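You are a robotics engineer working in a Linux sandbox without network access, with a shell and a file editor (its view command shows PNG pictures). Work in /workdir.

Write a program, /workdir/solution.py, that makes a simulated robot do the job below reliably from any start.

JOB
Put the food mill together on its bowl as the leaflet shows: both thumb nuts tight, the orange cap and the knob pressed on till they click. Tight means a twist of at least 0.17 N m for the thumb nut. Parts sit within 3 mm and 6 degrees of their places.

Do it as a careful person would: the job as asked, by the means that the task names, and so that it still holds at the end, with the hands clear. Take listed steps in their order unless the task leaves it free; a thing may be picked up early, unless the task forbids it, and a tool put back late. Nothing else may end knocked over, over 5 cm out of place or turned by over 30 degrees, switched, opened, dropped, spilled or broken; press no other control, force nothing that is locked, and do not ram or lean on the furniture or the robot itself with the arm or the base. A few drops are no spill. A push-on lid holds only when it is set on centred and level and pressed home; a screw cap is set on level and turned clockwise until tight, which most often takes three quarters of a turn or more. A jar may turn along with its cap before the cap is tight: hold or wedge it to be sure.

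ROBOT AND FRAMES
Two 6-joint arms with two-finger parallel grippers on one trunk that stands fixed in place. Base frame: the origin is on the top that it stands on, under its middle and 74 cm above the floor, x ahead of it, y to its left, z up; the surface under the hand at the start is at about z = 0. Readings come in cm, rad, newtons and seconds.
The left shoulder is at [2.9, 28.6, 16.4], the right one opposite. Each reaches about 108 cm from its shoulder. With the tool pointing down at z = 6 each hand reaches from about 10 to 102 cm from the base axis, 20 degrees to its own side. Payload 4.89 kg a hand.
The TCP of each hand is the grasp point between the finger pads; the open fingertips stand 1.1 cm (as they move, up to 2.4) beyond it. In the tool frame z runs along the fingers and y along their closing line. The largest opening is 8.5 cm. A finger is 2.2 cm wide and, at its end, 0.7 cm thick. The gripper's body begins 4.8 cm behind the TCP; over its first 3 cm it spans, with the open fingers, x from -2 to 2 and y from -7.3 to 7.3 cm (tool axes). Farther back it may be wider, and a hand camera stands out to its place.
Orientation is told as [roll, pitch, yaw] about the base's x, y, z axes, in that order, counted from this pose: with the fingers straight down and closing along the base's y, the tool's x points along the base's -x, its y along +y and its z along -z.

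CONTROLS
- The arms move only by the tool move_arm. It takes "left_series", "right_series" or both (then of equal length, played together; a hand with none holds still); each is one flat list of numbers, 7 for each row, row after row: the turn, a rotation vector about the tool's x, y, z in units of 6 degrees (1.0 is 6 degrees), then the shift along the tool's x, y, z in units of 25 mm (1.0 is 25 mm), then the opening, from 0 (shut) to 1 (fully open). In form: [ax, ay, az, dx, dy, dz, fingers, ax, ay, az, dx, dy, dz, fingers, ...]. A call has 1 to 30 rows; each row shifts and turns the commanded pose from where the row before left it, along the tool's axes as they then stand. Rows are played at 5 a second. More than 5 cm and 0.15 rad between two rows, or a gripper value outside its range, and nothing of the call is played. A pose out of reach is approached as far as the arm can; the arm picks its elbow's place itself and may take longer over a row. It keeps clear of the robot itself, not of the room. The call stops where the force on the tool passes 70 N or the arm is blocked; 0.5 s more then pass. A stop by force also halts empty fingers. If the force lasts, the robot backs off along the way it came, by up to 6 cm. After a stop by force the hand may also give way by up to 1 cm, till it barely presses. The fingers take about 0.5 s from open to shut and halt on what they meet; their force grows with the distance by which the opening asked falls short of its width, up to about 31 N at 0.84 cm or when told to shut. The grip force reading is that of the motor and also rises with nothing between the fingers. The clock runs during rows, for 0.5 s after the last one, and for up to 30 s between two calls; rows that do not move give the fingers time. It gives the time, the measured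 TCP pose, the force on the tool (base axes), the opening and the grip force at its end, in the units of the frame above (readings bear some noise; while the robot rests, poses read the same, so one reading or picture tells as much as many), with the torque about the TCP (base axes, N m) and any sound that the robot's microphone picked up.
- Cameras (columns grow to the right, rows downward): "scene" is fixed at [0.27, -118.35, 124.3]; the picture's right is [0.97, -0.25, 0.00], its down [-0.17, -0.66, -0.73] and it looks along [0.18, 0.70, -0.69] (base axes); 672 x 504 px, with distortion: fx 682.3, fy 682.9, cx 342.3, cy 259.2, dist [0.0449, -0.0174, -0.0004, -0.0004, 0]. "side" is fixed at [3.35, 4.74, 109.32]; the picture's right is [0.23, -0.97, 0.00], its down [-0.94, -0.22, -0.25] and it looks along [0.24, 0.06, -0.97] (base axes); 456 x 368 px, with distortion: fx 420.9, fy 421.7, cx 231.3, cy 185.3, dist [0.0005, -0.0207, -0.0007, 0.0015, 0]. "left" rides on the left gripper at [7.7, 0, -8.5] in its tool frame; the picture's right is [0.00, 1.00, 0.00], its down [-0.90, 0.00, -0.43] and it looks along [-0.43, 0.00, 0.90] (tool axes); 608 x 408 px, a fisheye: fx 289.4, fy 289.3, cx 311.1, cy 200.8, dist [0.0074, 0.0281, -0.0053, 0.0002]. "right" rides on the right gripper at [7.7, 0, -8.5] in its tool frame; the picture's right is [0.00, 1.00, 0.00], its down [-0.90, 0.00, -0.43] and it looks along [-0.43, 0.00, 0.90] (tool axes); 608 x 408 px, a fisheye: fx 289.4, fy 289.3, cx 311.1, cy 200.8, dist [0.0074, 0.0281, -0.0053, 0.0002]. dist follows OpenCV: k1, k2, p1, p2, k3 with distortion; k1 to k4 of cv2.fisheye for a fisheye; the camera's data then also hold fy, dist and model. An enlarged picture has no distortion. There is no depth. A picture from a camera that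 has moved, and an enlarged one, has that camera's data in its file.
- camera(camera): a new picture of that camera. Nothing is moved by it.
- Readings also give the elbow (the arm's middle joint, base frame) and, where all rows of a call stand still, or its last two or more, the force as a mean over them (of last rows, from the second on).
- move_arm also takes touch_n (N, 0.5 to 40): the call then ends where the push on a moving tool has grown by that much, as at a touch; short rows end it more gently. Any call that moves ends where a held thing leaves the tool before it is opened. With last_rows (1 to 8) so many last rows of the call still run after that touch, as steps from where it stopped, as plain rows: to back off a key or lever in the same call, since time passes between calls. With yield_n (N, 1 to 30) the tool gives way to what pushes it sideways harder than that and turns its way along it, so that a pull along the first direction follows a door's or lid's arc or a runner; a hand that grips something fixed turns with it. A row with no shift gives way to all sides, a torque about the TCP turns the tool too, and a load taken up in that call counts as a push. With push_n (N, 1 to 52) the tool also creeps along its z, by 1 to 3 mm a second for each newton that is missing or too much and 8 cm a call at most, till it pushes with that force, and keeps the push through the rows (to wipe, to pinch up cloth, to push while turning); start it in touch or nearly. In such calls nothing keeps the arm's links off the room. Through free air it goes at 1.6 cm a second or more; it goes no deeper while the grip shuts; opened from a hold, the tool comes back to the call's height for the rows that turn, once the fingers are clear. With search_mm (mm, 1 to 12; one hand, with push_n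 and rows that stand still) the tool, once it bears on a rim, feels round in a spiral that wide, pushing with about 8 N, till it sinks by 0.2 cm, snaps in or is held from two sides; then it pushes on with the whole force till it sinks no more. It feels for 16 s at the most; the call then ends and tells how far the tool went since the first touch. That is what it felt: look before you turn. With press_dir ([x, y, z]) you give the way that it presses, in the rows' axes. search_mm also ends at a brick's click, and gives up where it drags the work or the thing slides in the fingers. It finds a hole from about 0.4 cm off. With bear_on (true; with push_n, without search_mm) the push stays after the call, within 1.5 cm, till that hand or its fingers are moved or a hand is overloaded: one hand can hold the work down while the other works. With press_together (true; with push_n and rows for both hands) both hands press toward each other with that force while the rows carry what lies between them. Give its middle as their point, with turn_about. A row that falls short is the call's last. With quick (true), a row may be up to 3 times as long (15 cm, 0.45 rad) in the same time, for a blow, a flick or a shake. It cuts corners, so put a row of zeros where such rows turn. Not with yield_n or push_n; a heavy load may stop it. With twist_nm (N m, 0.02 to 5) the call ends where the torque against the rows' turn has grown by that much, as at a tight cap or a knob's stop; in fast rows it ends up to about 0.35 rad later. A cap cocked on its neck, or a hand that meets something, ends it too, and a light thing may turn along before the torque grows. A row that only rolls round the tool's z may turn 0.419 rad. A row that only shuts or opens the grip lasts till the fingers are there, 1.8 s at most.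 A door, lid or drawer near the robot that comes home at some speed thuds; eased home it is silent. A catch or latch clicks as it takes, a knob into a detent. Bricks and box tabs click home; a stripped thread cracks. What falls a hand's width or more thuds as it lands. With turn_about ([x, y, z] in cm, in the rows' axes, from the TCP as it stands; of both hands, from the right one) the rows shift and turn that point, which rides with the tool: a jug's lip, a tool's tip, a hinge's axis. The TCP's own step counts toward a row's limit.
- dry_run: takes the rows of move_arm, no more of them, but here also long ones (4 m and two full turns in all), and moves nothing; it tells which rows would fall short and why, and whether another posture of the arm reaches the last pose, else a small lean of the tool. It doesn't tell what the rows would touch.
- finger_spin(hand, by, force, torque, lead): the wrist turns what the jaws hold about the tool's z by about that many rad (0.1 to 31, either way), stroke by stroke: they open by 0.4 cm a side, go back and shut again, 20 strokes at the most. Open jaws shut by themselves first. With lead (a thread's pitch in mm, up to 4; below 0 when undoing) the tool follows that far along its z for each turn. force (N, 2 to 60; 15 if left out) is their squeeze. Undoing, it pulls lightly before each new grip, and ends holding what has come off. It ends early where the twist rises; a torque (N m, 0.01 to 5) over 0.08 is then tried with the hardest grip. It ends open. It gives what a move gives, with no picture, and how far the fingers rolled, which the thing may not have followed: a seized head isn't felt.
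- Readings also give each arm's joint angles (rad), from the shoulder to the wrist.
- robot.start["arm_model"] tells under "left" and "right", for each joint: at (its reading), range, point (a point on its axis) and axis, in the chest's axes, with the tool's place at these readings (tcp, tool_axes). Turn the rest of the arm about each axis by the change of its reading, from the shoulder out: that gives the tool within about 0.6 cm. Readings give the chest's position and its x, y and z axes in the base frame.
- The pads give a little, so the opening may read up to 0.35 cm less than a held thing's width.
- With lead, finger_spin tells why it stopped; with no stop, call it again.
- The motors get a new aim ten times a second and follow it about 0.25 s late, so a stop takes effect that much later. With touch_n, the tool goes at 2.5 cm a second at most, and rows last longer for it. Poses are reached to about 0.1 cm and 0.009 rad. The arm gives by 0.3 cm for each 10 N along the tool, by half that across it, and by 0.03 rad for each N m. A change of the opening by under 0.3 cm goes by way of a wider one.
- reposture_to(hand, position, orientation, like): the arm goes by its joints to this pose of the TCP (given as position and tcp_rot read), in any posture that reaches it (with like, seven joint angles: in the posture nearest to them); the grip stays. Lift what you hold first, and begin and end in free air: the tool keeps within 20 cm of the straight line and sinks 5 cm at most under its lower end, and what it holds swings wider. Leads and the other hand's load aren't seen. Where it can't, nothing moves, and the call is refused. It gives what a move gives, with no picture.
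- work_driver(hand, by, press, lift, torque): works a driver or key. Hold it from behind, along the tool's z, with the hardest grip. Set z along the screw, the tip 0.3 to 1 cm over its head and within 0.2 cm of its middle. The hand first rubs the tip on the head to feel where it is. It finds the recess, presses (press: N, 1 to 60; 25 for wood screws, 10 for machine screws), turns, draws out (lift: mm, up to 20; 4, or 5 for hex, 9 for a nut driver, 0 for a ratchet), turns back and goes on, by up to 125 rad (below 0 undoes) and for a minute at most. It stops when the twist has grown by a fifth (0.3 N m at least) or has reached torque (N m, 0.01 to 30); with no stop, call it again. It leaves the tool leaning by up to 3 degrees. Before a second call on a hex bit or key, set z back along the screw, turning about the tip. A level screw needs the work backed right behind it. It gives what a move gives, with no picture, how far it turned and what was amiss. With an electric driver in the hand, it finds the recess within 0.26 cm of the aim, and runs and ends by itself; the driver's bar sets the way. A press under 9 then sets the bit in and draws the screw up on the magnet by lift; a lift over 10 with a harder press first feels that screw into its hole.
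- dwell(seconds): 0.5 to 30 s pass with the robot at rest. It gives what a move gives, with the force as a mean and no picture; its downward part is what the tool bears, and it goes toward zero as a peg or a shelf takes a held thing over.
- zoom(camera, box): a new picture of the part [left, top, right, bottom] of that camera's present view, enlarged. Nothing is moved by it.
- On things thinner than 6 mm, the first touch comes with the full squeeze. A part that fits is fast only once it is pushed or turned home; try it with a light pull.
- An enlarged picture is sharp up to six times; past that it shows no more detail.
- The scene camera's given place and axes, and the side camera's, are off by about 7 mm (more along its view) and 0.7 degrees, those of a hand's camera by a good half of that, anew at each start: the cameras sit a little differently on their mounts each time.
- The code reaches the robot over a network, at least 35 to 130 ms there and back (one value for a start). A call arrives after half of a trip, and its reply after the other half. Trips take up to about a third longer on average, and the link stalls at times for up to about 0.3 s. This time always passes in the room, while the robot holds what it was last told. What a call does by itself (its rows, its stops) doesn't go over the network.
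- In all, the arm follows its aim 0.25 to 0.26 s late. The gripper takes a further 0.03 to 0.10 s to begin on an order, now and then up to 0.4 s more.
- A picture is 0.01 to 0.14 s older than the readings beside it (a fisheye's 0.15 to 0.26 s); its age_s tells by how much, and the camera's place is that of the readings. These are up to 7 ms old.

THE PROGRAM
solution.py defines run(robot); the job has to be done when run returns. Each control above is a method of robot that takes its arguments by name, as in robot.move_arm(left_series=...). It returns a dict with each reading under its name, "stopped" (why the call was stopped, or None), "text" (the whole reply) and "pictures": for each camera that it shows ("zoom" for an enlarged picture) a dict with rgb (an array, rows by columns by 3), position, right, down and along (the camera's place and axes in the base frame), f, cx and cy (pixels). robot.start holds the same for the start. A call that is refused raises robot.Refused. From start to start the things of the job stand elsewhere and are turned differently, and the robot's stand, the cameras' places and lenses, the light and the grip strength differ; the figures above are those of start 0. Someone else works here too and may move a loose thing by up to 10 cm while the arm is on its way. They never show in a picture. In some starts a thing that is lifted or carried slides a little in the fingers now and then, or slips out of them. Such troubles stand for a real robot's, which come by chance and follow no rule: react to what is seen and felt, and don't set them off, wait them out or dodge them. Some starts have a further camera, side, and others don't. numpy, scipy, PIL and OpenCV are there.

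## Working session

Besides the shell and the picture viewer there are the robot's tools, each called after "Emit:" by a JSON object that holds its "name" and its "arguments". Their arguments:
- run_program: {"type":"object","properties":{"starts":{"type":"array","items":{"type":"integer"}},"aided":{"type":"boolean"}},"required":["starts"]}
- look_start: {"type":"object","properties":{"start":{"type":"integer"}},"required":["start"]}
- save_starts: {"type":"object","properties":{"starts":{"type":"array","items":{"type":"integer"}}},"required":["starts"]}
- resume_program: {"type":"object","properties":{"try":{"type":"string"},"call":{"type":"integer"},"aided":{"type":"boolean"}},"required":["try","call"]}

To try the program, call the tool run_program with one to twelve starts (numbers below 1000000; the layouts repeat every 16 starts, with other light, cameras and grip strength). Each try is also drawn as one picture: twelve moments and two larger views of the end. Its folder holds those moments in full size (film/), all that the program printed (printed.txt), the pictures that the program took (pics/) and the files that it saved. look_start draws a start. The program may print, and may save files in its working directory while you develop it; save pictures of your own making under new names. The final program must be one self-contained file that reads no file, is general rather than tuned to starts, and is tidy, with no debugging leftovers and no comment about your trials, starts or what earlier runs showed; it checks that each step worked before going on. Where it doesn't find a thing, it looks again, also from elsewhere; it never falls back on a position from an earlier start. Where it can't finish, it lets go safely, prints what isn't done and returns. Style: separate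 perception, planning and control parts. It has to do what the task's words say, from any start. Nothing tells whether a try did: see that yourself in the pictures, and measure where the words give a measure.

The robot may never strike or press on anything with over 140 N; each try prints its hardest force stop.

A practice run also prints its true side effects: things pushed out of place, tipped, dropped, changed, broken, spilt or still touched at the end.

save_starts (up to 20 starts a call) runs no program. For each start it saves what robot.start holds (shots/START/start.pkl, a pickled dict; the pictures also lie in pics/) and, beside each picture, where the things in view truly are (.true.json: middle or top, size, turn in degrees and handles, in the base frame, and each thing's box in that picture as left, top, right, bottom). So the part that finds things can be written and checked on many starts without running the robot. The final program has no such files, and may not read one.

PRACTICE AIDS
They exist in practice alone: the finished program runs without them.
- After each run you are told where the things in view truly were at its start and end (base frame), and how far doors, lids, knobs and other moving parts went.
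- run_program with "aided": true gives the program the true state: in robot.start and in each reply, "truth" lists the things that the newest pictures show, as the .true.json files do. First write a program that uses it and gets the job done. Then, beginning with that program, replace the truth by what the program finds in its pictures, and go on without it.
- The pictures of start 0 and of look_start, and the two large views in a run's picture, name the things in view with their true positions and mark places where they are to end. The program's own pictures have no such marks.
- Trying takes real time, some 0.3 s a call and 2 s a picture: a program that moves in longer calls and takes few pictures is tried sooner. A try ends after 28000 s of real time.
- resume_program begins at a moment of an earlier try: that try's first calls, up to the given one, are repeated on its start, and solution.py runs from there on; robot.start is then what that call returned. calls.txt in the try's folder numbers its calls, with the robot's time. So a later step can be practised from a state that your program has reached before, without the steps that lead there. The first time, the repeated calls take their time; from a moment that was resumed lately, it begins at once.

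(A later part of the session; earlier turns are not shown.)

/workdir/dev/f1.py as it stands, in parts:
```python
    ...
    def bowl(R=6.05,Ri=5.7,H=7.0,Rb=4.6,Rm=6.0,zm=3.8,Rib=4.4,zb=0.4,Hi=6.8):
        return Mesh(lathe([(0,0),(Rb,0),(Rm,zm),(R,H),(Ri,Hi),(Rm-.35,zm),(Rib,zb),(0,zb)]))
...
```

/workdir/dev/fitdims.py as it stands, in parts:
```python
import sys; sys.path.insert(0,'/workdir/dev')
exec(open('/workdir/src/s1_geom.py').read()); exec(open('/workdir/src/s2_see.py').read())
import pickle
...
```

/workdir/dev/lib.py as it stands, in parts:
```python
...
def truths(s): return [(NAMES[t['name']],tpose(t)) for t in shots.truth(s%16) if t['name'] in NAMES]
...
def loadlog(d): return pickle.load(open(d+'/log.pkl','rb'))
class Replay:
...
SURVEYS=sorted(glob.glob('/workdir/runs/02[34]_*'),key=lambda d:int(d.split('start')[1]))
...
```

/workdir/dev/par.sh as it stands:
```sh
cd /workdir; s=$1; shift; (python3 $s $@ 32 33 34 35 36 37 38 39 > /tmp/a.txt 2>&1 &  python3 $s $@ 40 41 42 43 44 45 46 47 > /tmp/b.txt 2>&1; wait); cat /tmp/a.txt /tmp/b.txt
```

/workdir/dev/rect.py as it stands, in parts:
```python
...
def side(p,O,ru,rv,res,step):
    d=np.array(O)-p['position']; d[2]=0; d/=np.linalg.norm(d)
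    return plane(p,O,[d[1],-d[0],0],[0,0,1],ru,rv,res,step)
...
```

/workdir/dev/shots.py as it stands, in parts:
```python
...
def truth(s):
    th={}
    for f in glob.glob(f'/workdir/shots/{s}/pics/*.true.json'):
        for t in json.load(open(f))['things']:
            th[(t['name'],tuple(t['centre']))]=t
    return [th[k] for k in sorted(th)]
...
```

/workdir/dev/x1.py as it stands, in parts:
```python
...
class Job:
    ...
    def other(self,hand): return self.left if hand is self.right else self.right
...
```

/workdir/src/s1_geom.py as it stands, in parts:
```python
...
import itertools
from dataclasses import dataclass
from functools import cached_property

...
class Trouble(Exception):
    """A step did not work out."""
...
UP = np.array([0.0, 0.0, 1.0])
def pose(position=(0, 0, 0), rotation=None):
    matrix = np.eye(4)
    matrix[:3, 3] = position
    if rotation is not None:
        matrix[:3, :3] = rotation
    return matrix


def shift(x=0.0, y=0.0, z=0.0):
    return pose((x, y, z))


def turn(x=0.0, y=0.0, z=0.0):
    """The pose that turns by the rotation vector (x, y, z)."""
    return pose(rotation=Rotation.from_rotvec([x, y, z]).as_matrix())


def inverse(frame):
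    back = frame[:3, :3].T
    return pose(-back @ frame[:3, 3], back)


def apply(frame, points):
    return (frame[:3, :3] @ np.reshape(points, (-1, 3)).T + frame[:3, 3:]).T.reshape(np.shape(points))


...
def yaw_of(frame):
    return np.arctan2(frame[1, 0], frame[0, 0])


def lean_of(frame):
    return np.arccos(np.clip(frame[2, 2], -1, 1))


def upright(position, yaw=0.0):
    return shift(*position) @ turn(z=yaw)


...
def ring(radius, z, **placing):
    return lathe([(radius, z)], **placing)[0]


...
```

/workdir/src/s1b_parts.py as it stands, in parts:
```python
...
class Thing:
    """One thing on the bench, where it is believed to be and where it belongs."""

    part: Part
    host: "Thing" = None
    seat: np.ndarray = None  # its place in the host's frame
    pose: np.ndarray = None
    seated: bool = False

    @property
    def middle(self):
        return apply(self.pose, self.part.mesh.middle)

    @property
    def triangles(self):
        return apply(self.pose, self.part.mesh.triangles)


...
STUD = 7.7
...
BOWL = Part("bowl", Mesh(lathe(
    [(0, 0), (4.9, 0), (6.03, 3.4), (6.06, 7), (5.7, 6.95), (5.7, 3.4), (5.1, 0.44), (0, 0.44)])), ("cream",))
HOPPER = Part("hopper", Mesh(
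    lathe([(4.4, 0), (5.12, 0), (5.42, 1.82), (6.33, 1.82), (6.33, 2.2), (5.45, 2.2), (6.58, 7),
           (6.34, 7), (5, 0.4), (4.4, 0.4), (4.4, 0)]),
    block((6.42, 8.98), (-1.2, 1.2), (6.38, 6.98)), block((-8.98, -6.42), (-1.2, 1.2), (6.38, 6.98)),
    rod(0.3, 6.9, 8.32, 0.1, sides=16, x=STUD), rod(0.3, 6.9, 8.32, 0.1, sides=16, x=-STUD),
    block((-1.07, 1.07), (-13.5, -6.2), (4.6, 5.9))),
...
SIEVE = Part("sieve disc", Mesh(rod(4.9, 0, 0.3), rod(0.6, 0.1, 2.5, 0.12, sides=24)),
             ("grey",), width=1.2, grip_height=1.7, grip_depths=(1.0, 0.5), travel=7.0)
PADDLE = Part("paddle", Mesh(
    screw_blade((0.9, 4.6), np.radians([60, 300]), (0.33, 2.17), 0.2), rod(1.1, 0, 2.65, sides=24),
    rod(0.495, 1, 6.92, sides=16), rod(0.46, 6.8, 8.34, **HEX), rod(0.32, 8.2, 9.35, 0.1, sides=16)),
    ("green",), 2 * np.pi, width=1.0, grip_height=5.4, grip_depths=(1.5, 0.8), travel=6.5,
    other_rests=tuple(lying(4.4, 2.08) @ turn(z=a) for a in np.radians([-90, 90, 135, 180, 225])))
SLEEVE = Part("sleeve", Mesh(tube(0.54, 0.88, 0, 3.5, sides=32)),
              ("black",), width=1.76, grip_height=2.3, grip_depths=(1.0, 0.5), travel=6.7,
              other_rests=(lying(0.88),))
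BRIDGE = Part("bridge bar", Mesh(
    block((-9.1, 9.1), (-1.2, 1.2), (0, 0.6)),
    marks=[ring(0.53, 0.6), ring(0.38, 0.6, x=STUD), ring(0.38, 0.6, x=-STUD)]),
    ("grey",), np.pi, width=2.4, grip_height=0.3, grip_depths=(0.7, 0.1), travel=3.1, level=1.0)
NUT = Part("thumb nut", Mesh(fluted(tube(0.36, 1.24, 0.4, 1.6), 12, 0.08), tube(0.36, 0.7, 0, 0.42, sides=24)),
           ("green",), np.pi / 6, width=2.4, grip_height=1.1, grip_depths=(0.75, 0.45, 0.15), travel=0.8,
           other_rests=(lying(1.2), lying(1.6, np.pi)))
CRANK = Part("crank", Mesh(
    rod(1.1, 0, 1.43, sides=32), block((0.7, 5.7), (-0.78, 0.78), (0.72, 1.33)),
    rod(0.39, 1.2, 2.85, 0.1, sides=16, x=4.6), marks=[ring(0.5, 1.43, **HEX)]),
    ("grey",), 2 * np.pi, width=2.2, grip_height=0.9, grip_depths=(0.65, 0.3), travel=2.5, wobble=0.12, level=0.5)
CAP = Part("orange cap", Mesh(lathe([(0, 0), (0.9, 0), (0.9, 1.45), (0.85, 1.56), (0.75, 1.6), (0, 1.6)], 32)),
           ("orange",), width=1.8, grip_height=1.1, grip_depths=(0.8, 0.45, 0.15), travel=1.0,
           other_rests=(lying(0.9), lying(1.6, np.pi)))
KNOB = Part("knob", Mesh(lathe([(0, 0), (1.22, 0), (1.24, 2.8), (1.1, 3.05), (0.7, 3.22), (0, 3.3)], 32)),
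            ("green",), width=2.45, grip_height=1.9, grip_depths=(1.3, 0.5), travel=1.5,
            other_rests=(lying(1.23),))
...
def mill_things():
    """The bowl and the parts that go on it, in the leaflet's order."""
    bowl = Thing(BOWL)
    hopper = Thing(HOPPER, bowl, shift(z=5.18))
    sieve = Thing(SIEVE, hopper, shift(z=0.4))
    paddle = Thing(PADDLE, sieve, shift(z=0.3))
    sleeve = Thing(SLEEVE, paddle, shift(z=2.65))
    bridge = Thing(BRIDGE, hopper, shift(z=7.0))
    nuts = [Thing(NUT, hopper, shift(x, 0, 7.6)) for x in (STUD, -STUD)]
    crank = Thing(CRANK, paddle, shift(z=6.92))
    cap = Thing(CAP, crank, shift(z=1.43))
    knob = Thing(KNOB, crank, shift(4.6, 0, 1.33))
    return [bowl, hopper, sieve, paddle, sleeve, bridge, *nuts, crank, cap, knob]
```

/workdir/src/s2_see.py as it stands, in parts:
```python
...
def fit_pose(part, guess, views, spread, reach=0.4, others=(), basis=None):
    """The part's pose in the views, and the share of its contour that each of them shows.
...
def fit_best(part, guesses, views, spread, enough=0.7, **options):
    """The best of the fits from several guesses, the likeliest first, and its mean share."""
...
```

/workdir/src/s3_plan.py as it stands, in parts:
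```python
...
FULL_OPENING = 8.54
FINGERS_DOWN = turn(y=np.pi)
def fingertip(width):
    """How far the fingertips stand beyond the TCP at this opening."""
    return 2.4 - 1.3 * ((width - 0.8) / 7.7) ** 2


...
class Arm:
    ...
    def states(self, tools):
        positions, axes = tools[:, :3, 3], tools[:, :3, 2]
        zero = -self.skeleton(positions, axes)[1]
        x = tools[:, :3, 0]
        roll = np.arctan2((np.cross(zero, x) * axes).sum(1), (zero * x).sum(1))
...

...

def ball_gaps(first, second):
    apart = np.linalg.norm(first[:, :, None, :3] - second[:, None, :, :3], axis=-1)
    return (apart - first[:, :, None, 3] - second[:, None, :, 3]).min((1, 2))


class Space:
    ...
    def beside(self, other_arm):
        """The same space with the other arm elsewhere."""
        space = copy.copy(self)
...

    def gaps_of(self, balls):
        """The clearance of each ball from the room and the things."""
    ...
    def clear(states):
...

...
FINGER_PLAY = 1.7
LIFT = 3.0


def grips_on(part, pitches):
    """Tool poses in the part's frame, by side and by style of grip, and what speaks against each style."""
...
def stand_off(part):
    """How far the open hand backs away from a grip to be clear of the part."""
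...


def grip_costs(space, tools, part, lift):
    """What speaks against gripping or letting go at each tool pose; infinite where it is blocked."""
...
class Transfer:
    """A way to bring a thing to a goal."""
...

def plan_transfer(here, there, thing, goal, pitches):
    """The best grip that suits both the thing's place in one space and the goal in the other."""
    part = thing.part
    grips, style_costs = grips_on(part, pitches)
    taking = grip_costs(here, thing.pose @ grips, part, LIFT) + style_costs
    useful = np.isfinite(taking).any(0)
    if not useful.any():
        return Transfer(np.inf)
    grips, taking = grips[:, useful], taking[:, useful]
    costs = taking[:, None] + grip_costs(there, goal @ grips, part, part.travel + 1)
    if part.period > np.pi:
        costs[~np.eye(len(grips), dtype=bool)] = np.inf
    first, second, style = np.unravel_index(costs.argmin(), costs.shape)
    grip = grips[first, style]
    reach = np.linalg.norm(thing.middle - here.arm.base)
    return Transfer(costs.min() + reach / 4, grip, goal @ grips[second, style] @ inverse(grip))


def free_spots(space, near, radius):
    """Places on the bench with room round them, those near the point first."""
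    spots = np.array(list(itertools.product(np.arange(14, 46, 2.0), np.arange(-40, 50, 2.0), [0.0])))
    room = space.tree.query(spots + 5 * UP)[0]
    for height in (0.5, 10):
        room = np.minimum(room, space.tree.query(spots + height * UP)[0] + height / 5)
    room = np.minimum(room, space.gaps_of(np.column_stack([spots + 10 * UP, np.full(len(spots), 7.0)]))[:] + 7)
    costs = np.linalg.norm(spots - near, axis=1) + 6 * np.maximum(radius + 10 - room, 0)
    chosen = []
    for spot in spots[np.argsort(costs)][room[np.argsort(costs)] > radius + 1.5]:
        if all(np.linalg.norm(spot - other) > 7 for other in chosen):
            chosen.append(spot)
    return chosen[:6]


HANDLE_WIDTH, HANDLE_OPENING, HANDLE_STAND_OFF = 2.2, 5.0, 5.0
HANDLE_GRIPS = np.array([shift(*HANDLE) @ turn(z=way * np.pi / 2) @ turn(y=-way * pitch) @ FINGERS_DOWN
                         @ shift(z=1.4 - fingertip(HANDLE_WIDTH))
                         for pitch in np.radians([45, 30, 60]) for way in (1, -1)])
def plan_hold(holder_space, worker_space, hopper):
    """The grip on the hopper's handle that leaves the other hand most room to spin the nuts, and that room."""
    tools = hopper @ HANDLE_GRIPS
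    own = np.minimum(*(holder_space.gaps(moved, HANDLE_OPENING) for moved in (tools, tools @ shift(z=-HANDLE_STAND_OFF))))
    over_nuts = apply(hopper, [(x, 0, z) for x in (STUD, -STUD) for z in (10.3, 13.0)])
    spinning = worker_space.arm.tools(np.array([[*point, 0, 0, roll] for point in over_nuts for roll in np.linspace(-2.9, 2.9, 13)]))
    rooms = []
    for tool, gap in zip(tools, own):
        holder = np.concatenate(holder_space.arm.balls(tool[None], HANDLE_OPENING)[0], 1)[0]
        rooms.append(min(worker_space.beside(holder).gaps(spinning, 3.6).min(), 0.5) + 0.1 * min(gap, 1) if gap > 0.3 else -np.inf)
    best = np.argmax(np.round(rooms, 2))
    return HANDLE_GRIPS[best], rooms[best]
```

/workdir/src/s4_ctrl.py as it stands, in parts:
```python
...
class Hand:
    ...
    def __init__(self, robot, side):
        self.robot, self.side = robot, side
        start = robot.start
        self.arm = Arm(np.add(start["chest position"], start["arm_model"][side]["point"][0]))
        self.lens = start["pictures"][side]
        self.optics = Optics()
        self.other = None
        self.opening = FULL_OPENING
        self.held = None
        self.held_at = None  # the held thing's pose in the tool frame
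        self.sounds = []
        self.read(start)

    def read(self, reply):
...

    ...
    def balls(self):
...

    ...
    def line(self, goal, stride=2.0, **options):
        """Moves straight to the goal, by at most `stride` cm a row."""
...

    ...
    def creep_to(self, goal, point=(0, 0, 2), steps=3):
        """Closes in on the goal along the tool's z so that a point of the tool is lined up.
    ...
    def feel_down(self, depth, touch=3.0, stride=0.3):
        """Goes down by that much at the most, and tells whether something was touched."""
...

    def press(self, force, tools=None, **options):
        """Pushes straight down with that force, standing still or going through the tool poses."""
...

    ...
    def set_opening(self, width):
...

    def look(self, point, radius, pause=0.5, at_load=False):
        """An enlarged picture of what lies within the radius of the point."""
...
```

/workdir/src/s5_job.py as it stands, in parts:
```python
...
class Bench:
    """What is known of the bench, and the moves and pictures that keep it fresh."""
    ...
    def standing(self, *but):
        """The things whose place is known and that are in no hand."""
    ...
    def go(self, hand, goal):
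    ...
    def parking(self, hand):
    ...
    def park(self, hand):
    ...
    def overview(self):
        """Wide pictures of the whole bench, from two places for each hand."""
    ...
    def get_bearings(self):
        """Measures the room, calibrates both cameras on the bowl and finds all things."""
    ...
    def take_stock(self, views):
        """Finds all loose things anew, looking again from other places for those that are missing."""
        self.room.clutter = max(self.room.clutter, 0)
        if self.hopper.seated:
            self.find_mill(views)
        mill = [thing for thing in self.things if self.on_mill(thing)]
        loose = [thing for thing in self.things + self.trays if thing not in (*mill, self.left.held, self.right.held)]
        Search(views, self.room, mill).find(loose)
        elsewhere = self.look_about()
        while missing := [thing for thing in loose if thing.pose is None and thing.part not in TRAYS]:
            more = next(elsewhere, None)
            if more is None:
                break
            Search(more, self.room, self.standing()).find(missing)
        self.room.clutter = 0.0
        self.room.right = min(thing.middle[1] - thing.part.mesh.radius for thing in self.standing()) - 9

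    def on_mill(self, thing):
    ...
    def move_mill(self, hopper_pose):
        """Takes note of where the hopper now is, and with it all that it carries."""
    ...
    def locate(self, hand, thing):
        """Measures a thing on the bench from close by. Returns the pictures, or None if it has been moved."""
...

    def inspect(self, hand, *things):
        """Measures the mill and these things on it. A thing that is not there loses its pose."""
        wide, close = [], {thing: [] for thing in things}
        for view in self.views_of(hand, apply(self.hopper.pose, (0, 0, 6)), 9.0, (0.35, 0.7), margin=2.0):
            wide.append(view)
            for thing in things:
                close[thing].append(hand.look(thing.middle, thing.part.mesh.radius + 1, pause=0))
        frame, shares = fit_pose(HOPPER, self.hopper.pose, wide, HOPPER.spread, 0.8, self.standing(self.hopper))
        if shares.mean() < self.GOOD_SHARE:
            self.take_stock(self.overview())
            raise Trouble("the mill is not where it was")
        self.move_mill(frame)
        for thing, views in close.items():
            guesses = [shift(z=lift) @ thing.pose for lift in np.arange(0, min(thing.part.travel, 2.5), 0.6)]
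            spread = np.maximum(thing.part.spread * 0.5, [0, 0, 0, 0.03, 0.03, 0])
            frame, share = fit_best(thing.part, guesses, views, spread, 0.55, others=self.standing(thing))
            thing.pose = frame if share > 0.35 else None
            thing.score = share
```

```bash
cd /workdir && python3 - <<'E'
p='src/s3_plan.py'; s=open(p).read()
old=s[s.index('def free_spots('):s.index('HANDLE_WIDTH,')]
new='''def free_spots(space, near, radius):
    """Places on the bench with room for something of that radius, the roomy and near ones first."""
    spots = np.array(list(itertools.product(np.arange(14, 46, 2.0), np.arange(-40, 50, 2.0), [0.0])))
    room = cKDTree(space.tree.data[::5, :2]).query(spots[:, :2])[0] - radius
    room[space.gaps_of(np.column_stack([spots + 12 * UP, np.full(len(spots), 9.0)])) < 0] = 0
    chosen = []
    for index in np.argsort(np.linalg.norm(spots - near, axis=1) + 6 * np.maximum(6 - room, 0)):
        if room[index] > 1.5 and all(np.linalg.norm(spots[index] - spot) > 5 for spot in chosen):
            chosen.append(spots[index])
    return chosen[:12]


'''
s=s.replace(old,new); open(p,'w').write(s)
p='src/s1b_parts.py'; s=open(p).read()
s=s.replace('''    pose: np.ndarray = None
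    seated: bool = False
''','''    guide: "Thing" = None  # what it has to be lined up with on the way there
    post: tuple = None  # where on the guide
    pose: np.ndarray = None
    score: float = 0.0  # how well that pose fitted the pictures, from 0 to 1
    seated: bool = False
''')
old=s[s.index('    bowl = Thing(BOWL)'):s.index('    return [bowl, hopper')]
new='''    bowl = Thing(BOWL)
    hopper = Thing(HOPPER, bowl, shift(z=5.18), bowl, (0, 0, 7))
    sieve = Thing(SIEVE, hopper, shift(z=0.4), hopper, (0, 0, 0.4))
    paddle = Thing(PADDLE, sieve, shift(z=0.3), sieve, (0, 0, 2))
    sleeve = Thing(SLEEVE, paddle, shift(z=2.65), paddle, (0, 0, 8))
    bridge = Thing(BRIDGE, hopper, shift(z=7.0), paddle, (0, 0, 8))
    nuts = [Thing(NUT, hopper, shift(x, 0, 7.6), hopper, (x, 0, 8)) for x in (STUD, -STUD)]
    crank = Thing(CRANK, paddle, shift(z=6.92), paddle, (0, 0, 8))
    cap = Thing(CAP, crank, shift(z=1.43), paddle, (0, 0, 9))
    knob = Thing(KNOB, crank, shift(4.6, 0, 1.33), crank, (4.6, 0, 2.4))
'''
s=s.replace(old,new); open(p,'w').write(s)
p='src/s4_ctrl.py'; s=open(p).read()
s=s.replace('''        self.sounds = []
''','''        self.seen_at = None  # the same as the hand's own camera sees it, which is a little off
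        self.sounds = []
''',1); open(p,'w').write(s)
p='src/s5_job.py'; s=open(p).read()
s=s.replace("        self.room.clutter = max(self.room.clutter, 0)\n","")
s=s.replace('''        wide, close = [], {thing: [] for thing in things}
''','''        wide, close = [], {thing: [] for thing in things if thing is not self.hopper}
''').replace("            for thing in things:\n                close","            for thing in close:\n                close")
s+='''

def straightened(part, frame):
    """The pose without its lean, if that is too slight to be measured."""
    if lean_of(frame) > 0.02 + 0.1 / part.mesh.radius:
        return frame
    middle = part.mesh.middle
    return upright(apply(frame, middle), yaw_of(frame)) @ shift(*-middle)


class Handling:
    """Picks things up, watches them in the hand and sets them down."""

    def __init__(self, bench):
        self.bench = bench

    def pick(self, hand, thing, grip, views):
        bench, part = self.bench, thing.part
        hand.opening = part.width + FINGER_PLAY
        bench.go(hand, thing.pose @ grip @ shift(z=-stand_off(part)))
        views = [*views, hand.look(thing.middle, 1.05 * part.mesh.radius + 0.8)]
        frame, shares = fit_pose(part, thing.pose, views, part.spread, others=bench.standing(thing))
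        if shares[-1] < 0.6 * shares[:-1].mean():
            raise Trouble(f"the {part.name} is no longer where it was")
        thing.pose = straightened(part, frame)
        tool = thing.pose @ grip
        if hand.line(tool @ shift(z=-1), touch_n=6) or hand.line(tool, touch_n=6):
            raise Trouble(f"the fingers met something on the way to the {part.name}")
        hand.set_opening(0)
        if abs(hand.width - part.width) > 0.45 or hand.width < part.width / 2:
            raise Trouble(f"the fingers did not close on the {part.name}")
        along_pads = (inverse(hand.pose) @ tool)[:3, 3] * [1, 0, 1]
        hand.held, hand.held_at = thing, shift(*along_pads) @ inverse(grip)
        hand.seen_at = self.sight(hand, [hand.held_at])[0]
        hand.line(shift(z=max(LIFT, part.travel + 1) if bench.on_mill(thing) else LIFT) @ hand.pose, stride=1)
        thing.seated = False

    @staticmethod
    def sight(hand, guesses):
        """The held thing's pose in the tool frame as the camera shows it, and the share of it found."""
        part = hand.held.part
        view = hand.look(apply(hand.pose @ hand.held_at, part.mesh.middle), 1.05 * part.mesh.radius + 1.2, at_load=True)
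        spread = (0.2, 0.03, 0.3, 0.015, 0.08, 0.015 if part.period else 1e-4)
        frame, share = fit_best(part, (view.tool @ guess for guess in guesses), [view], spread, 0.6,
                                basis=view.tool @ shift(z=1.5))
        return inverse(view.tool) @ frame, share

    def watch_load(self, hand):
        """Follows the held thing if it has slid in the fingers."""
        slides = sorted(itertools.product((0, 0.5, -0.5), (0, 0.5, 1.0, -0.5), (0, 0.2, -0.2)), key=np.linalg.norm)
        seen, share = self.sight(hand, [shift(x, 0, z + 1.5) @ turn(y=tip) @ shift(z=-1.5) @ hand.seen_at
                                        for x, z, tip in slides])
        if share < 0.3:
            raise Trouble(f"the {hand.held.part.name} cannot be made out in the fingers")
        points = hand.held.part.mesh.landmarks
        if np.linalg.norm(apply(seen, points) - apply(hand.seen_at, points), axis=1).mean() > 0.12:
            hand.held_at, hand.seen_at = seen @ inverse(hand.seen_at) @ hand.held_at, seen

    @staticmethod
    def release(hand):
        thing, hand.held = hand.held, None
        thing.pose = hand.pose @ hand.held_at
        hand.set_opening(hand.width + 1.2)
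        hand.line(hand.pose @ shift(z=-stand_off(thing.part)))

    def set_down(self, hand, suits=lambda frame: True):
        """Stands the held thing on a free spot of the bench, if possible one that suits."""
        bench, part = self.bench, hand.held.part
        space = bench.space(hand)
        options = []
        for spot in free_spots(space, hand.pose[:3, 3], np.abs(part.mesh.edges[..., :2]).max()):
            goals = np.array([upright(spot, yaw) for yaw in np.radians(range(0, 360, 30))])
            costs = grip_costs(space, goals @ inverse(hand.held_at), part, LIFT)
            options += [goals[index] for index in np.argsort(costs)[:3] if np.isfinite(costs[index])]
        if not options:
            raise Trouble(f"there is no room to set the {part.name} down")
        goal = next((goal for goal in options if suits(goal)), options[0])
        bench.go(hand, shift(z=LIFT) @ goal @ inverse(hand.held_at))
        hand.feel_down(LIFT + 0.3)
        self.release(hand)


class Job:
    """Puts the parts on the mill one after the other, and checks each."""

    ATTEMPTS = 5
    STEADIED = (BRIDGE, NUT, CRANK)  # put on while the other hand holds the handle
    PROBES = [(0, 0, 0), *ring(0.12, 0, sides=5), *ring(0.24, 0, sides=9, phase=0.3)]

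    def __init__(self, robot):
        self.bench = Bench(robot)
        self.handling = Handling(self.bench)
        self.holder = self.handle_grip = self.mill_yaw = None
        self.holding = False

    def run(self):
        bench = self.bench
        bench.get_bearings()
        for thing in bench.things[1:]:
            for attempt in range(self.ATTEMPTS):
                try:
                    self.put_on(thing)
                    break
                except Trouble as trouble:
                    print(f"{thing.part.name}: {trouble}")
                    self.free_hands()
            else:
                raise Trouble(f"gave up on the {thing.part.name}")

    def free_hands(self):
        """Sets down what is held, lets go of everything and parks both hands."""
        bench = self.bench
        for hand in bench.hands:
            if hand.held:
                hand.line(shift(z=hand.held.part.travel + 1) @ hand.pose, stride=0.6, touch_n=10)
        self.let_go_of_handle()
        for hand in bench.hands:
            if hand.held:
                self.handling.set_down(hand)
            elif bench.space(hand).gaps(hand.pose, hand.width)[0] < 1:
                hand.set_opening(hand.width + 1.2)
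                hand.line(hand.pose @ shift(z=-4), touch_n=10)
            bench.park(hand)

    # Choices

    def spaces(self, hand, part, things=None):
        """The spaces in which the hand would take that part and would put it on."""
        bench = self.bench
        space = bench.space(hand, things).beside(hand.other.arm.all_balls(bench.parking(hand.other), FULL_OPENING))
        if part not in self.STEADIED or not bench.hopper.seated:
            return space, space
        return space, space.beside(self.holder.arm.all_balls(bench.hopper.pose @ self.handle_grip, HANDLE_OPENING))

    def seat_of(self, thing):
        seat = thing.host.pose @ thing.seat
        yaw = {HOPPER: self.mill_yaw, CRANK: yaw_of(seat)}.get(thing.part, yaw_of(self.bench.hopper.pose))
        return upright(seat[:3, 3], yaw)

    def transfer(self, hand, thing):
        pitches = (0,) if thing.part in (NUT, HOPPER) else PITCHES
        return plan_transfer(*self.spaces(hand, thing.part), thing, self.seat_of(thing), pitches)

    def workers(self, thing):
        return [self.holder.other] if thing.part in self.STEADIED else self.bench.hands

    def choose_layout(self):
        """Chooses which way the mill is to face and which hand is to hold its handle."""
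        bench = self.bench
        loose = [thing for thing in bench.things[2:] if thing.pose is not None]
        to_left = np.mean([thing.middle[1] for thing in loose if thing.part in self.STEADIED]) < bench.bowl.middle[1]
        best = np.inf, None
        for rank, holder in enumerate(bench.hands if to_left else bench.hands[::-1]):
            for swing in np.radians([0, 20, -20, 45, -45, 70, -70, 95, -95]):
                cost = 150 * rank + 25 * abs(swing)
                if cost + 20 < best[0]:
                    self.holder, self.mill_yaw = holder, swing + np.pi * (holder is bench.left)
                    cost += self.layout_cost(loose)
                    best = min(best, (cost, (holder, self.mill_yaw, self.handle_grip)), key=lambda entry: entry[0])
        if best[1] is None:
            raise Trouble("there is no room for the mill on the bowl")
        self.holder, self.mill_yaw, self.handle_grip = best[1]

    def layout_cost(self, loose):
        bench = self.bench
        placed = Thing(HOPPER, pose=self.seat_of(bench.hopper))
        others = bench.standing(bench.hopper)
        cloud = np.pad(apply(placed.pose, HOPPER.mesh.cloud[::10]), ((0, 0), (0, 1)))
        if bench.space(self.holder, [thing for thing in others if thing is not bench.bowl]).gaps_of(cloud).min() < 0.5:
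            return np.inf
        spaces = {hand: self.spaces(hand, HOPPER, [*others, placed])[0] for hand in bench.hands}
        self.handle_grip, room = plan_hold(spaces[self.holder], spaces[self.holder.other], placed.pose)
        cost = 100 * (0.6 - room) + min(200, *(self.transfer(hand, bench.hopper).cost for hand in bench.hands))
        for thing in loose:
            if np.isfinite(cost) and np.linalg.norm((thing.middle - placed.middle)[:2]) < 25:
                cost += min(400, *(plan_grip(spaces[hand], thing).cost for hand in bench.hands))
        return cost

    # Steps

    def put_on(self, thing):
        bench, part = self.bench, thing.part
        if thing.pose is None or thing.host.pose is None:
            bench.take_stock(bench.overview())
            if thing.pose is None or thing.host.pose is None:
                raise Trouble("it was not found")
        if part is HOPPER:
            self.choose_layout()
        hand, transfer = self.take(thing)
        if part in self.STEADIED:
            self.hold_handle()
        self.insert(hand, self.line_up(hand, transfer.goal))
        if part is NUT:
            self.screw_tight(hand)
        else:
            self.handling.release(hand)
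        self.let_go_of_handle()
        if part in (CAP, KNOB):
            self.press_home(hand, thing)
        self.check(hand, thing)

    def take(self, thing):
        """Picks the thing up so that it can go on the mill, first moving it to a better place if need be."""
        bench = self.bench
        for _ in range(4):
            if thing.pose is None:
                break
            cost, hand = min(((self.transfer(hand, thing).cost, hand) for hand in self.workers(thing)), key=lambda entry: entry[0])
            if not np.isfinite(cost):
                hand = min(bench.hands, key=lambda hand: plan_grip(self.spaces(hand, HOPPER)[0], thing).cost)
            bench.park(hand.other)
            views = bench.locate(hand, thing)
            if views is None:
                continue
            thing.pose = straightened(thing.part, thing.pose)
            transfer = self.transfer(hand, thing) if hand in self.workers(thing) else Transfer(np.inf)
            if np.isfinite(transfer.cost):
                self.handling.pick(hand, thing, transfer.grip, views)
                return hand, transfer
            transfer = plan_grip(bench.space(hand), thing)
            if not np.isfinite(transfer.cost):
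                break
            self.handling.pick(hand, thing, transfer.grip, views)

            def suits(frame):
                moved = replace(thing, pose=frame)
                return any(np.isfinite(self.transfer(worker, moved).cost) for worker in self.workers(thing))

            self.handling.set_down(hand, suits)
        raise Trouble("it cannot be gripped")

    def hold_handle(self):
        hand, bench = self.holder, self.bench
        hand.opening = HANDLE_OPENING
        bench.go(hand, bench.hopper.pose @ self.handle_grip @ shift(z=-HANDLE_STAND_OFF))
        if not bench.glance(hand, apply(bench.hopper.pose, (0, -6, 6))):
            raise Trouble("the mill is not where it was")
        self.holding = True
        tool = bench.hopper.pose @ self.handle_grip
        if hand.line(tool @ shift(z=-1), touch_n=5) or hand.line(tool, touch_n=5):
            raise Trouble("the fingers met something on the way to the handle")
        hand.set_opening(0)
        if abs(hand.width - HANDLE_WIDTH) > 0.45:
            raise Trouble("the fingers did not close on the handle")

    def let_go_of_handle(self):
        if self.holding:
            self.holding, hand = False, self.holder
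            hand.set_opening(HANDLE_OPENING)
            hand.line(hand.pose @ shift(z=-HANDLE_STAND_OFF))
            self.bench.park(hand)

    def line_up(self, hand, goal):
        """Brings the held thing over its seat. Returns its goal as seen from there."""
        bench, thing = self.bench, hand.held
        guide, above = thing.guide, shift(z=thing.part.travel + 1.4)
        spin = turn(z=yaw_of(goal) - yaw_of(self.seat_of(thing)))
        for _ in range(3):
            bench.go(hand, above @ self.seat_of(thing) @ spin @ inverse(hand.held_at))
            self.handling.watch_load(hand)
            if bench.glance(hand, guide.middle if guide is bench.bowl else apply(bench.hopper.pose, (0, 0, 6))):
                break
            if guide is bench.bowl:
                bench.locate(hand, guide)
            else:
                bench.inspect(hand)
        else:
            raise Trouble("the mill cannot be made out")
        if guide not in (bench.bowl, bench.hopper):
            view = hand.look(apply(guide.pose, thing.post), 3.0, pause=0)
            frame, shares = fit_pose(guide.part, guide.pose, [view], [0.15, 0.15, *[1e-3] * 4], 0.25, bench.standing(guide))
            if shares[0] > bench.GOOD_SHARE:
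                guide.pose = frame
        goal = self.seat_of(thing) @ spin
        goal[:2, 3] = apply(guide.pose, thing.post)[:2]
        if bench.space(hand).gaps(goal @ inverse(hand.held_at), hand.width)[0] < -0.1:
            raise Trouble("it has slid too far in the fingers")
        return goal

    def insert(self, hand, goal):
        """Lowers the held thing to its seat. Where it catches, it is lifted and tried a little to the side."""
        thing = hand.held
        stages = [(goal, 0.0)]
        if thing.part is BRIDGE:
            stages = [(goal, 1.6), (pose(self.seat_of(thing)[:3, 3], goal[:3, :3]), 0.0)]
        height = thing.part.travel + 0.4
        for aim, until in stages:
            for probe in self.PROBES:
                hand.creep_to(shift(*probe[:2], height) @ aim @ inverse(hand.held_at), hand.held_at[:3, 3])
                touched = hand.feel_down(height - until + (0 if until else 0.5))
                height = (hand.pose @ hand.held_at)[2, 3] - goal[2, 3]
                if not touched or height < until + 0.4 and until == 0 or thing.part is NUT and self.thread_takes(hand):
                    break
                height += 0.35
            else:
                raise Trouble("it does not go down to its seat")

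    def thread_takes(self, hand):
        """Gives the held nut a first turn, and tries it with a light pull."""
        start = hand.pose
        hand.press(3, [start @ turn(z=angle) for angle in np.arange(0.2, 2.01, 0.2)])
        if hand.line(shift(z=0.4) @ hand.pose, stride=0.1, touch_n=3):
            return True
        hand.line(shift(z=0.5) @ start)
        return False

    def screw_tight(self, hand):
        nut, hand.held = hand.held, None
        nut.pose = hand.pose @ hand.held_at
        turned = 0.0
        for _ in range(4):
            rolled, tight = hand.spin(31, 0.25)
            turned += rolled
            if tight:
                tight = hand.spin(1.5, 0.32)[1]
                break
        nut.pose = self.seat_of(nut)
        hand.line(hand.pose @ shift(z=-stand_off(NUT)))
        if not tight:
            raise Trouble("it does not get tight")

    def press_home(self, hand, thing):
        """Presses the cap or the knob with the shut fingertips until it clicks."""
        if hand.sounds[-1:] == ["snap"]:
            return
        bench = self.bench
        top = apply(thing.pose, (0, 0, thing.part.mesh.high[2]))
        tools = np.array([upright(top, yaw) @ turn(y=pitch) @ FINGERS_DOWN @ shift(z=-fingertip(0))
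                          for pitch in np.radians([0, 15, -15, 30, -30]) for yaw in np.radians(range(0, 360, 15))])
        gaps = bench.space(hand, bench.standing(thing)).gaps(tools, 0)
        outward = thing.host.pose[:3, 0] * [1, 1, 0]
        costs = (np.abs(hand.arm.states(tools)[:, 5]) + 20 * np.maximum(1 - gaps, 0) + 40 * (1 + tools[:, 2, 2]))
        tool = tools[np.argmin(costs)]
        hand.opening = 0.0
        bench.go(hand, shift(z=1.5) @ tool)
        hand.creep_to(shift(z=0.5) @ tool)
        hand.feel_down(1.2, touch=2, stride=0.1)
        steps = [(force, 0.0) for force in (4, 8, 12, 16)] if thing.part is CAP else [(2.5, 0.08)] * 6 + [(4, 0.0)]
        for force, slide in steps:
            if hand.sounds[-1:] == ["snap"]:
                break
            hand.press(force, [shift(*slide * outward) @ hand.pose] * 4)
        hand.line(shift(z=2.5) @ hand.pose, stride=0.6)
        if hand.sounds[-1:] != ["snap"]:
            raise Trouble("it does not click")

    def check(self, hand, thing):
        """Makes sure from two pictures that the thing sits in its place."""
        bench = self.bench
        if thing.part is HOPPER:
            thing.pose = self.seat_of(thing)
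        bench.inspect(hand, thing)
        if thing.pose is None:
            raise Trouble("it is not on the mill")
        miss = inverse(thing.host.pose @ thing.seat) @ thing.pose
        if np.linalg.norm(miss[:3, 3]) > 0.3 or lean_of(miss) > 0.1 + 0.05 / thing.part.mesh.radius:
            raise Trouble("it does not sit in its place")
        thing.seated = True
        hand.sounds.clear()


def run(robot):
    job = Job(robot)
    try:
        job.run()
    except Trouble as trouble:
        print(f"Stopped: {trouble}.")
    job.free_hands()
    undone = [thing.part.name for thing in job.bench.things[1:] if not thing.seated]
    print(f"Not done: {', '.join(undone)}." if undone else "The mill is assembled.")
'''
s=s.replace('''    def inspect(self, hand, *things):''','''    def glance(self, hand, point):
        """Follows a slight shift of the mill or the bare bowl from where the hand is. Tells whether it was seen."""
        body = self.hopper if self.hopper.seated else self.bowl
        spread = body.part.spread * [1, 1, 0.003, 0.1, 0.1, 0.5]
        frame, shares = fit_pose(body.part, body.pose, [hand.look(point, 10.5)], spread, 0.6, self.standing(body))
        if shares[0] < self.GOOD_SHARE:
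            return False
        if body is self.hopper:
            self.move_mill(frame)
        else:
            body.pose = frame
        return True

    def inspect(self, hand, *things):''')
open(p,'w').write(s)
p='src/s3_plan.py'; s=open(p).read()
s=s.replace('''def plan_transfer(here''','''def plan_grip(space, thing):
    """The best grip on the thing where it is."""
    grips, style_costs = grips_on(thing.part, (0,) if thing.part is HOPPER else PITCHES)
    costs = grip_costs(space, thing.pose @ grips, thing.part, LIFT) + style_costs
    return Transfer(costs.min(), grips.reshape(-1, 4, 4)[costs.argmin()])


def plan_transfer(here''').replace('LIFT = 3.0\n','LIFT = 3.0\nPITCHES = (0, 15, -15, 30, -30, 45, -45)\n')
s=s.replace('''        holder = np.concatenate(holder_space.arm.balls(tool[None], HANDLE_OPENING)[0], 1)[0]
''','''        holder = holder_space.arm.all_balls(tool, HANDLE_OPENING)
''').replace('''

def ball_gaps(''','''
    def all_balls(self, tool, width):
        return np.concatenate(self.balls(tool[None], width)[0], 1)[0]


def ball_gaps(''')
open(p,'w').write(s)
p='src/s1_geom.py'; s=open(p).read(); s=s.replace('import dataclass\n','import dataclass, replace\n'); open(p,'w').write(s)
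E
cat > dev/plan1.py <<'E'
exec(open('/workdir/dev/lib.py').read())
def fake(s):
    rb=Replay(loadlog([d for d in SURVEYS if int(d[-2:])%16==s%16][0])); job=Job(rb); b=job.bench; tr=truths(s)
    for t in b.things+b.trays:
        ps=[p for q,p in tr if q is t.part]; t.pose=ps[-1 if t is b.things[7] else 0] if ps else None
    tray=b.trays[1].pose; b.room.back,b.room.left=tray[0,3]+36,tray[1,3]+90; b.room.clutter=0
    t=[t for t in shots.truth(s%16) if 'leaflet' in t['name']][0]; b.room.leaflet=upright([*t['centre'][:2],0],np.radians(t['yaw']+90))@shift(x=-9.65)
    b.room.right=min(t.middle[1]-t.part.mesh.radius for t in b.standing())-9
    for h in b.hands: h.pose=b.parking(h)
    return job
if __name__=='__main__':
  for s in map(int,sys.argv[1:]):
    job=fake(s); b=job.bench; t0=time.time(); job.choose_layout(); out=[]
    head='%d t%.0f %s yaw %.0f grip %d'%(s%16,time.time()-t0,job.holder.side,np.degrees(job.mill_yaw),np.argmin([abs(g-job.handle_grip).sum() for g in HANDLE_GRIPS]))
    for t in b.things[1:]:
        c,h,tr=min(((lambda x:(x.cost,h,x))(job.transfer(h,t)) for h in job.workers(t)),key=lambda e:e[0])
        o='%s %s%.0f'%(t.part.name.split()[-1][:4],h.side[0],c)
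        if not np.isfinite(c): o+='(stage %s)'%['%.0f'%plan_grip(job.spaces(h,HOPPER)[0],t).cost for h in b.hands]
        out.append(o); t.pose=job.seat_of(t); t.seated=True
    print(head,' '.join(out),'t%.0f'%(time.time()-t0),flush=True)
E
export OMP_NUM_THREADS=1 OPENBLAS_NUM_THREADS=1; timeout 550 bash dev/par.sh dev/plan1.py
```

```text
0 t8 left yaw 160 grip 0 hopp l14 disc l17 padd r10 slee r19 bar r18 nut r29 nut rinf(stage ['16', '14']) cran r29 cap r8 knob r20 t17
1 t2 left yaw 160 grip 0 hopp l10 disc l9 padd r23 slee r15 bar r18 nut rinf(stage ['inf', '8']) nut r10 cran r28 cap r58 knob r19 t10
2 t13 left yaw 275 grip 4 hopp l17 disc l9 padd l23 slee r18 bar r17 nut r11 nut rinf(stage ['9', '13']) cran r29 cap r11 knob r35 t23
3 t6 left yaw 160 grip 0 hopp l11 disc l9 padd l20 slee r16 bar r18 nut r9 nut r13 cran r35 cap r23 knob r9 t14
4 t32 right yaw 20 grip 0 hopp l17 disc l8 padd r18 slee r32 bar l22 nut l12 nut l11 cran linf(stage ['inf', '3']) cap l44 knob l14 t40
5 t2 left yaw 160 grip 0 hopp l10 disc l9 padd r15 slee r18 bar r19 nut r11 nut r12 cran r25 cap r19 knob r8 t11
6 t18 left yaw 160 grip 4 hopp l18 disc l10 padd r8 slee r16 bar r18 nut rinf(stage ['21', '16']) nut r17 cran r49 cap r15 knob r8 t28
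7 t3 left yaw 180 grip 0 hopp l12 disc l9 padd r18 slee r25 bar r17 nut r8 nut r10 cran r28 cap r9 knob r15 t13
8 t8 left yaw 275 grip 4 hopp l12 disc l8 padd r24 slee r29 bar r16 nut r9 nut rinf(stage ['48', '52']) cran r20 cap r11 knob l38 t16
9 t12 right yaw 0 grip 0 hopp linf(stage ['inf', 'inf']) disc l9 padd r17 slee r44 bar l20 nut l19 nut linf(stage ['8', '2']) cran linf(stage ['inf', '12']) cap r10 knob r33 t19
10 t4 left yaw 160 grip 0 hopp l11 disc l10 padd l17 slee l26 bar r19 nut rinf(stage ['14', '10']) nut r20 cran r20 cap r22 knob r16 t15
11 t11 left yaw 160 grip 0 hopp l11 disc l34 padd r18 slee r25 bar r17 nut r8 nut r21 cran r40 cap r40 knob r10 t17
12 t12 left yaw 275 grip 0 hopp l12 disc l10 padd l20 slee r17 bar r17 nut rinf(stage ['23', 'inf']) nut rinf(stage ['24', '23']) cran r28 cap r9 knob r25 t21
13 t11 left yaw 250 grip 4 hopp l12 disc l8 padd r14 slee r25 bar r14 nut r9 nut r15 cran rinf(stage ['inf', 'inf']) cap r35 knob r10 t19
14 t27 left yaw 180 grip 0 hopp l12 disc l13 padd r37 slee l28 bar r16 nut r10 nut r18 cran r30 cap r35 knob r11 t36
15 t12 left yaw 160 grip 0 hopp l15 disc l9 padd r16 slee r13 bar r18 nut r8 nut rinf(stage ['23', '30']) cran r24 cap l15 knob r14 t23
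```

```bash
cd /workdir && cat > dev/plan2.py <<'E'
__name__='x'; exec(open('/workdir/dev/plan1.py').read())
def why(space,tool,width):
    (u,f,j,h),ok=space.arm.balls(tool[None],width); bulk=np.concatenate([j,h[:,h[0,:,3]>1.2]],1)
    allb=np.concatenate([u[:,6:],f,j],1); g=space.gaps_of(allb)[0]; gh=space.gaps_of(h)[0]
    return 'ok%d roll%.1f arm %.1f@%s hand %.2f@%s self %.1f %.1f other %.1f'%(ok[0],space.arm.states(tool[None])[0,5],g.min()-.5,allb[0,g.argmin()].round(),gh.min(),h[0,gh.argmin()].round(1),ball_gaps(bulk,u)[0]-1,ball_gaps(bulk[:,j.shape[1]:],f)[0]-1,ball_gaps(np.concatenate([u[:,-6:],f,bulk],1),space.other_arm[None])[0]-2)
if 0 or sys.argv[1]=='a':
    job=fake(9); b=job.bench; sp=job.spaces(b.left,HOPPER)[0]; G,_=grips_on(HOPPER,(0,))
    for g in G[::2,0]: print(why(sp,b.hopper.pose@g,2),'|',why(sp,b.hopper.pose@g@shift(z=-stand_off(HOPPER)),2)[12:45])
    job=fake(13); b=job.bench; sp=job.spaces(b.right,HOPPER)[0]; G,_=grips_on(CRANK,PITCHES); t=b.things[8]
    for g in G[:,1::2].reshape(-1,4,4): print((t.pose@g)[:3,2],why(sp,t.pose@g,3.9),'|',why(sp,t.pose@g@shift(z=-stand_off(CRANK)),2)[12:45])
E
python3 dev/plan2.py a
```

```text
Traceback (most recent call last):
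  File "/workdir/dev/plan2.py", line 1, in <module>
    __name__='x'; exec(open('/workdir/dev/plan1.py').read())
                  ~~~~^^^^^^^^^^^^^^^^^^^^^^^^^^^^^^^^^^^^^^
  File "<string>", line 1, in <module>
  File "<string>", line 3, in <module>
  File "/workdir/src/s1b_parts.py", line 25, in <module>
    @dataclass(eq=False)
     ~~~~~~~~~^^^^^^^^^^
AttributeError: 'NoneType' object has no attribute '__dict__'. Did you mean: '__dir__'?
```

```bash
cd /workdir && sed -i 's/: "Thing" = None/: object = None/' src/s1b_parts.py && python3 dev/plan2.py a
```

```text
ok1 roll1.9 arm -2.6@[43. 39. 32.  5.] hand 0.86@[34.9 38.6  7.9  0.6] self 13.5 9.9 other 33.1 | arm -7.1@[44. 39. 37.  5.] hand 3
ok1 roll1.6 arm -2.6@[42. 43. 32.  5.] hand 0.86@[34.8 40.3  7.9  0.6] self 13.0 9.2 other 33.1 | arm -6.5@[43. 44. 37.  5.] hand 3
ok1 roll2.1 arm -2.6@[42. 35. 32.  5.] hand 0.85@[34.5 37.   7.9  0.6] self 13.3 10.6 other 32.5 | arm -6.5@[43. 34. 37.  5.] hand 3
ok1 roll1.4 arm -1.5@[39. 48. 32.  5.] hand 0.88@[33.1 42.9  7.9  0.6] self 11.5 8.7 other 31.8 | arm -3.7@[40. 49. 39.  5.] hand 3
ok1 roll2.4 arm -1.5@[39. 30. 32.  5.] hand 0.86@[33.9 36.   7.9  0.6] self 12.0 10.2 other 31.5 | arm -3.7@[40. 29. 39.  5.] hand 3
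ok0 roll0.5 arm -7.4@[ 3.  2. 32.  6.] hand 0.87@[24.9 44.2  4.8  0.4] self -7.9 10.2 other 10.8 | arm -8.5@[ 1.  2. 31.  6.] hand 3
ok0 roll-2.2 arm 2.5@[ 8. 28. 16.  5.] hand 0.86@[27.  35.3  7.9  0.6] self -0.2 8.4 other 23.9 |  arm 2.5@[ 7. 28. 16.  5.] hand 3
[ 0.12  -0.021 -0.993] ok1 roll-2.8 arm 0.9@[ 50. -19.  29.   5.] hand -1.48@[ 53.8 -14.1   7.8   1.7] self 20.9 11.4 other 37.5 |  arm -4.2@[ 50. -19.  34.   5.] h
[ 0.369 -0.065 -0.927] ok1 roll-2.7 arm 2.5@[  2. -29.  16.   5.] hand -1.10@[ 52.5 -15.2   5.8   1.4] self 17.6 10.4 other 36.7 |  arm 0.9@[ 41. -17.  32.   5.] ha
[-0.137  0.024 -0.99 ] ok1 roll-2.8 arm -1.7@[ 46. -35.  32.   4.] hand -2.36@[ 55.8 -15.   10.5   2.6] self 23.9 12.2 other 39.1 |  arm -5.0@[ 46. -35.  36.   4.] h
[ 0.593 -0.105 -0.799] ok1 roll-2.7 arm 2.5@[  1. -29.  16.   5.] hand -0.74@[ 51.3 -15.    5.1   1.4] self 15.4 9.1 other 36.7 |  arm 2.5@[  1. -29.  16.   5.] ha
[-0.385  0.068 -0.921] ok1 roll-2.9 arm -5.1@[ 49. -37.  35.   4.] hand -1.97@[ 58.2 -15.4   9.8   2.6] self 25.2 12.8 other 41.4 |  arm -6.2@[ 54. -36.  36.   4.] h
[ 0.776 -0.137 -0.616] ok1 roll-2.8 arm 0.1@[ 39. -17.  13.   5.] hand -0.53@[ 50.4 -14.8   4.1   1.4] self 14.3 7.6 other 34.9 |  arm 0.3@[ 38. -17.  13.   5.] ha
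[-0.606  0.107 -0.788] ok1 roll-2.9 arm -7.4@[ 71. -22.  23.   5.] hand -2.64@[ 67.7 -21.8   5.4   3.4] self 25.1 13.2 other 44.4 |  arm -10.5@[ 74. -23.  27.   5.] 
[ 0.12  -0.021 -0.993] ok1 roll0.4 arm 0.9@[ 50. -19.  29.   5.] hand -1.48@[ 53.8 -14.1   7.8   1.7] self 20.9 11.4 other 37.5 | arm -4.2@[ 50. -19.  34.   5.] ha
[-0.137  0.024 -0.99 ] ok1 roll0.3 arm -1.7@[ 46. -35.  32.   4.] hand -2.36@[ 55.8 -15.   10.5   2.6] self 23.9 12.2 other 39.1 | arm -5.0@[ 46. -35.  36.   4.] ha
[ 0.369 -0.065 -0.927] ok1 roll0.4 arm 2.5@[  2. -29.  16.   5.] hand -1.10@[ 52.5 -15.2   5.8   1.4] self 17.6 10.4 other 36.7 | arm 0.9@[ 41. -17.  32.   5.] han
[-0.385  0.068 -0.921] ok1 roll0.3 arm -5.1@[ 49. -37.  35.   4.] hand -1.97@[ 58.2 -15.4   9.8   2.6] self 25.2 12.8 other 41.4 | arm -6.2@[ 54. -36.  36.   4.] ha
[ 0.593 -0.105 -0.799] ok1 roll0.4 arm 2.5@[  1. -29.  16.   5.] hand -0.74@[ 51.3 -15.    5.1   1.4] self 15.4 9.1 other 36.7 | arm 2.5@[  1. -29.  16.   5.] han
[-0.606  0.107 -0.788] ok1 roll0.2 arm -7.4@[ 71. -22.  23.   5.] hand -1.55@[ 60.4 -15.8   8.6   2.6] self 25.1 13.0 other 44.4 | arm -10.5@[ 74. -23.  27.   5.] h
[ 0.776 -0.137 -0.616] ok1 roll0.4 arm 0.1@[ 39. -17.  13.   5.] hand -1.99@[ 39.  -16.7   1.8   3.4] self 14.3 7.6 other 34.9 | arm 0.3@[ 38. -17.  13.   5.] han
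```

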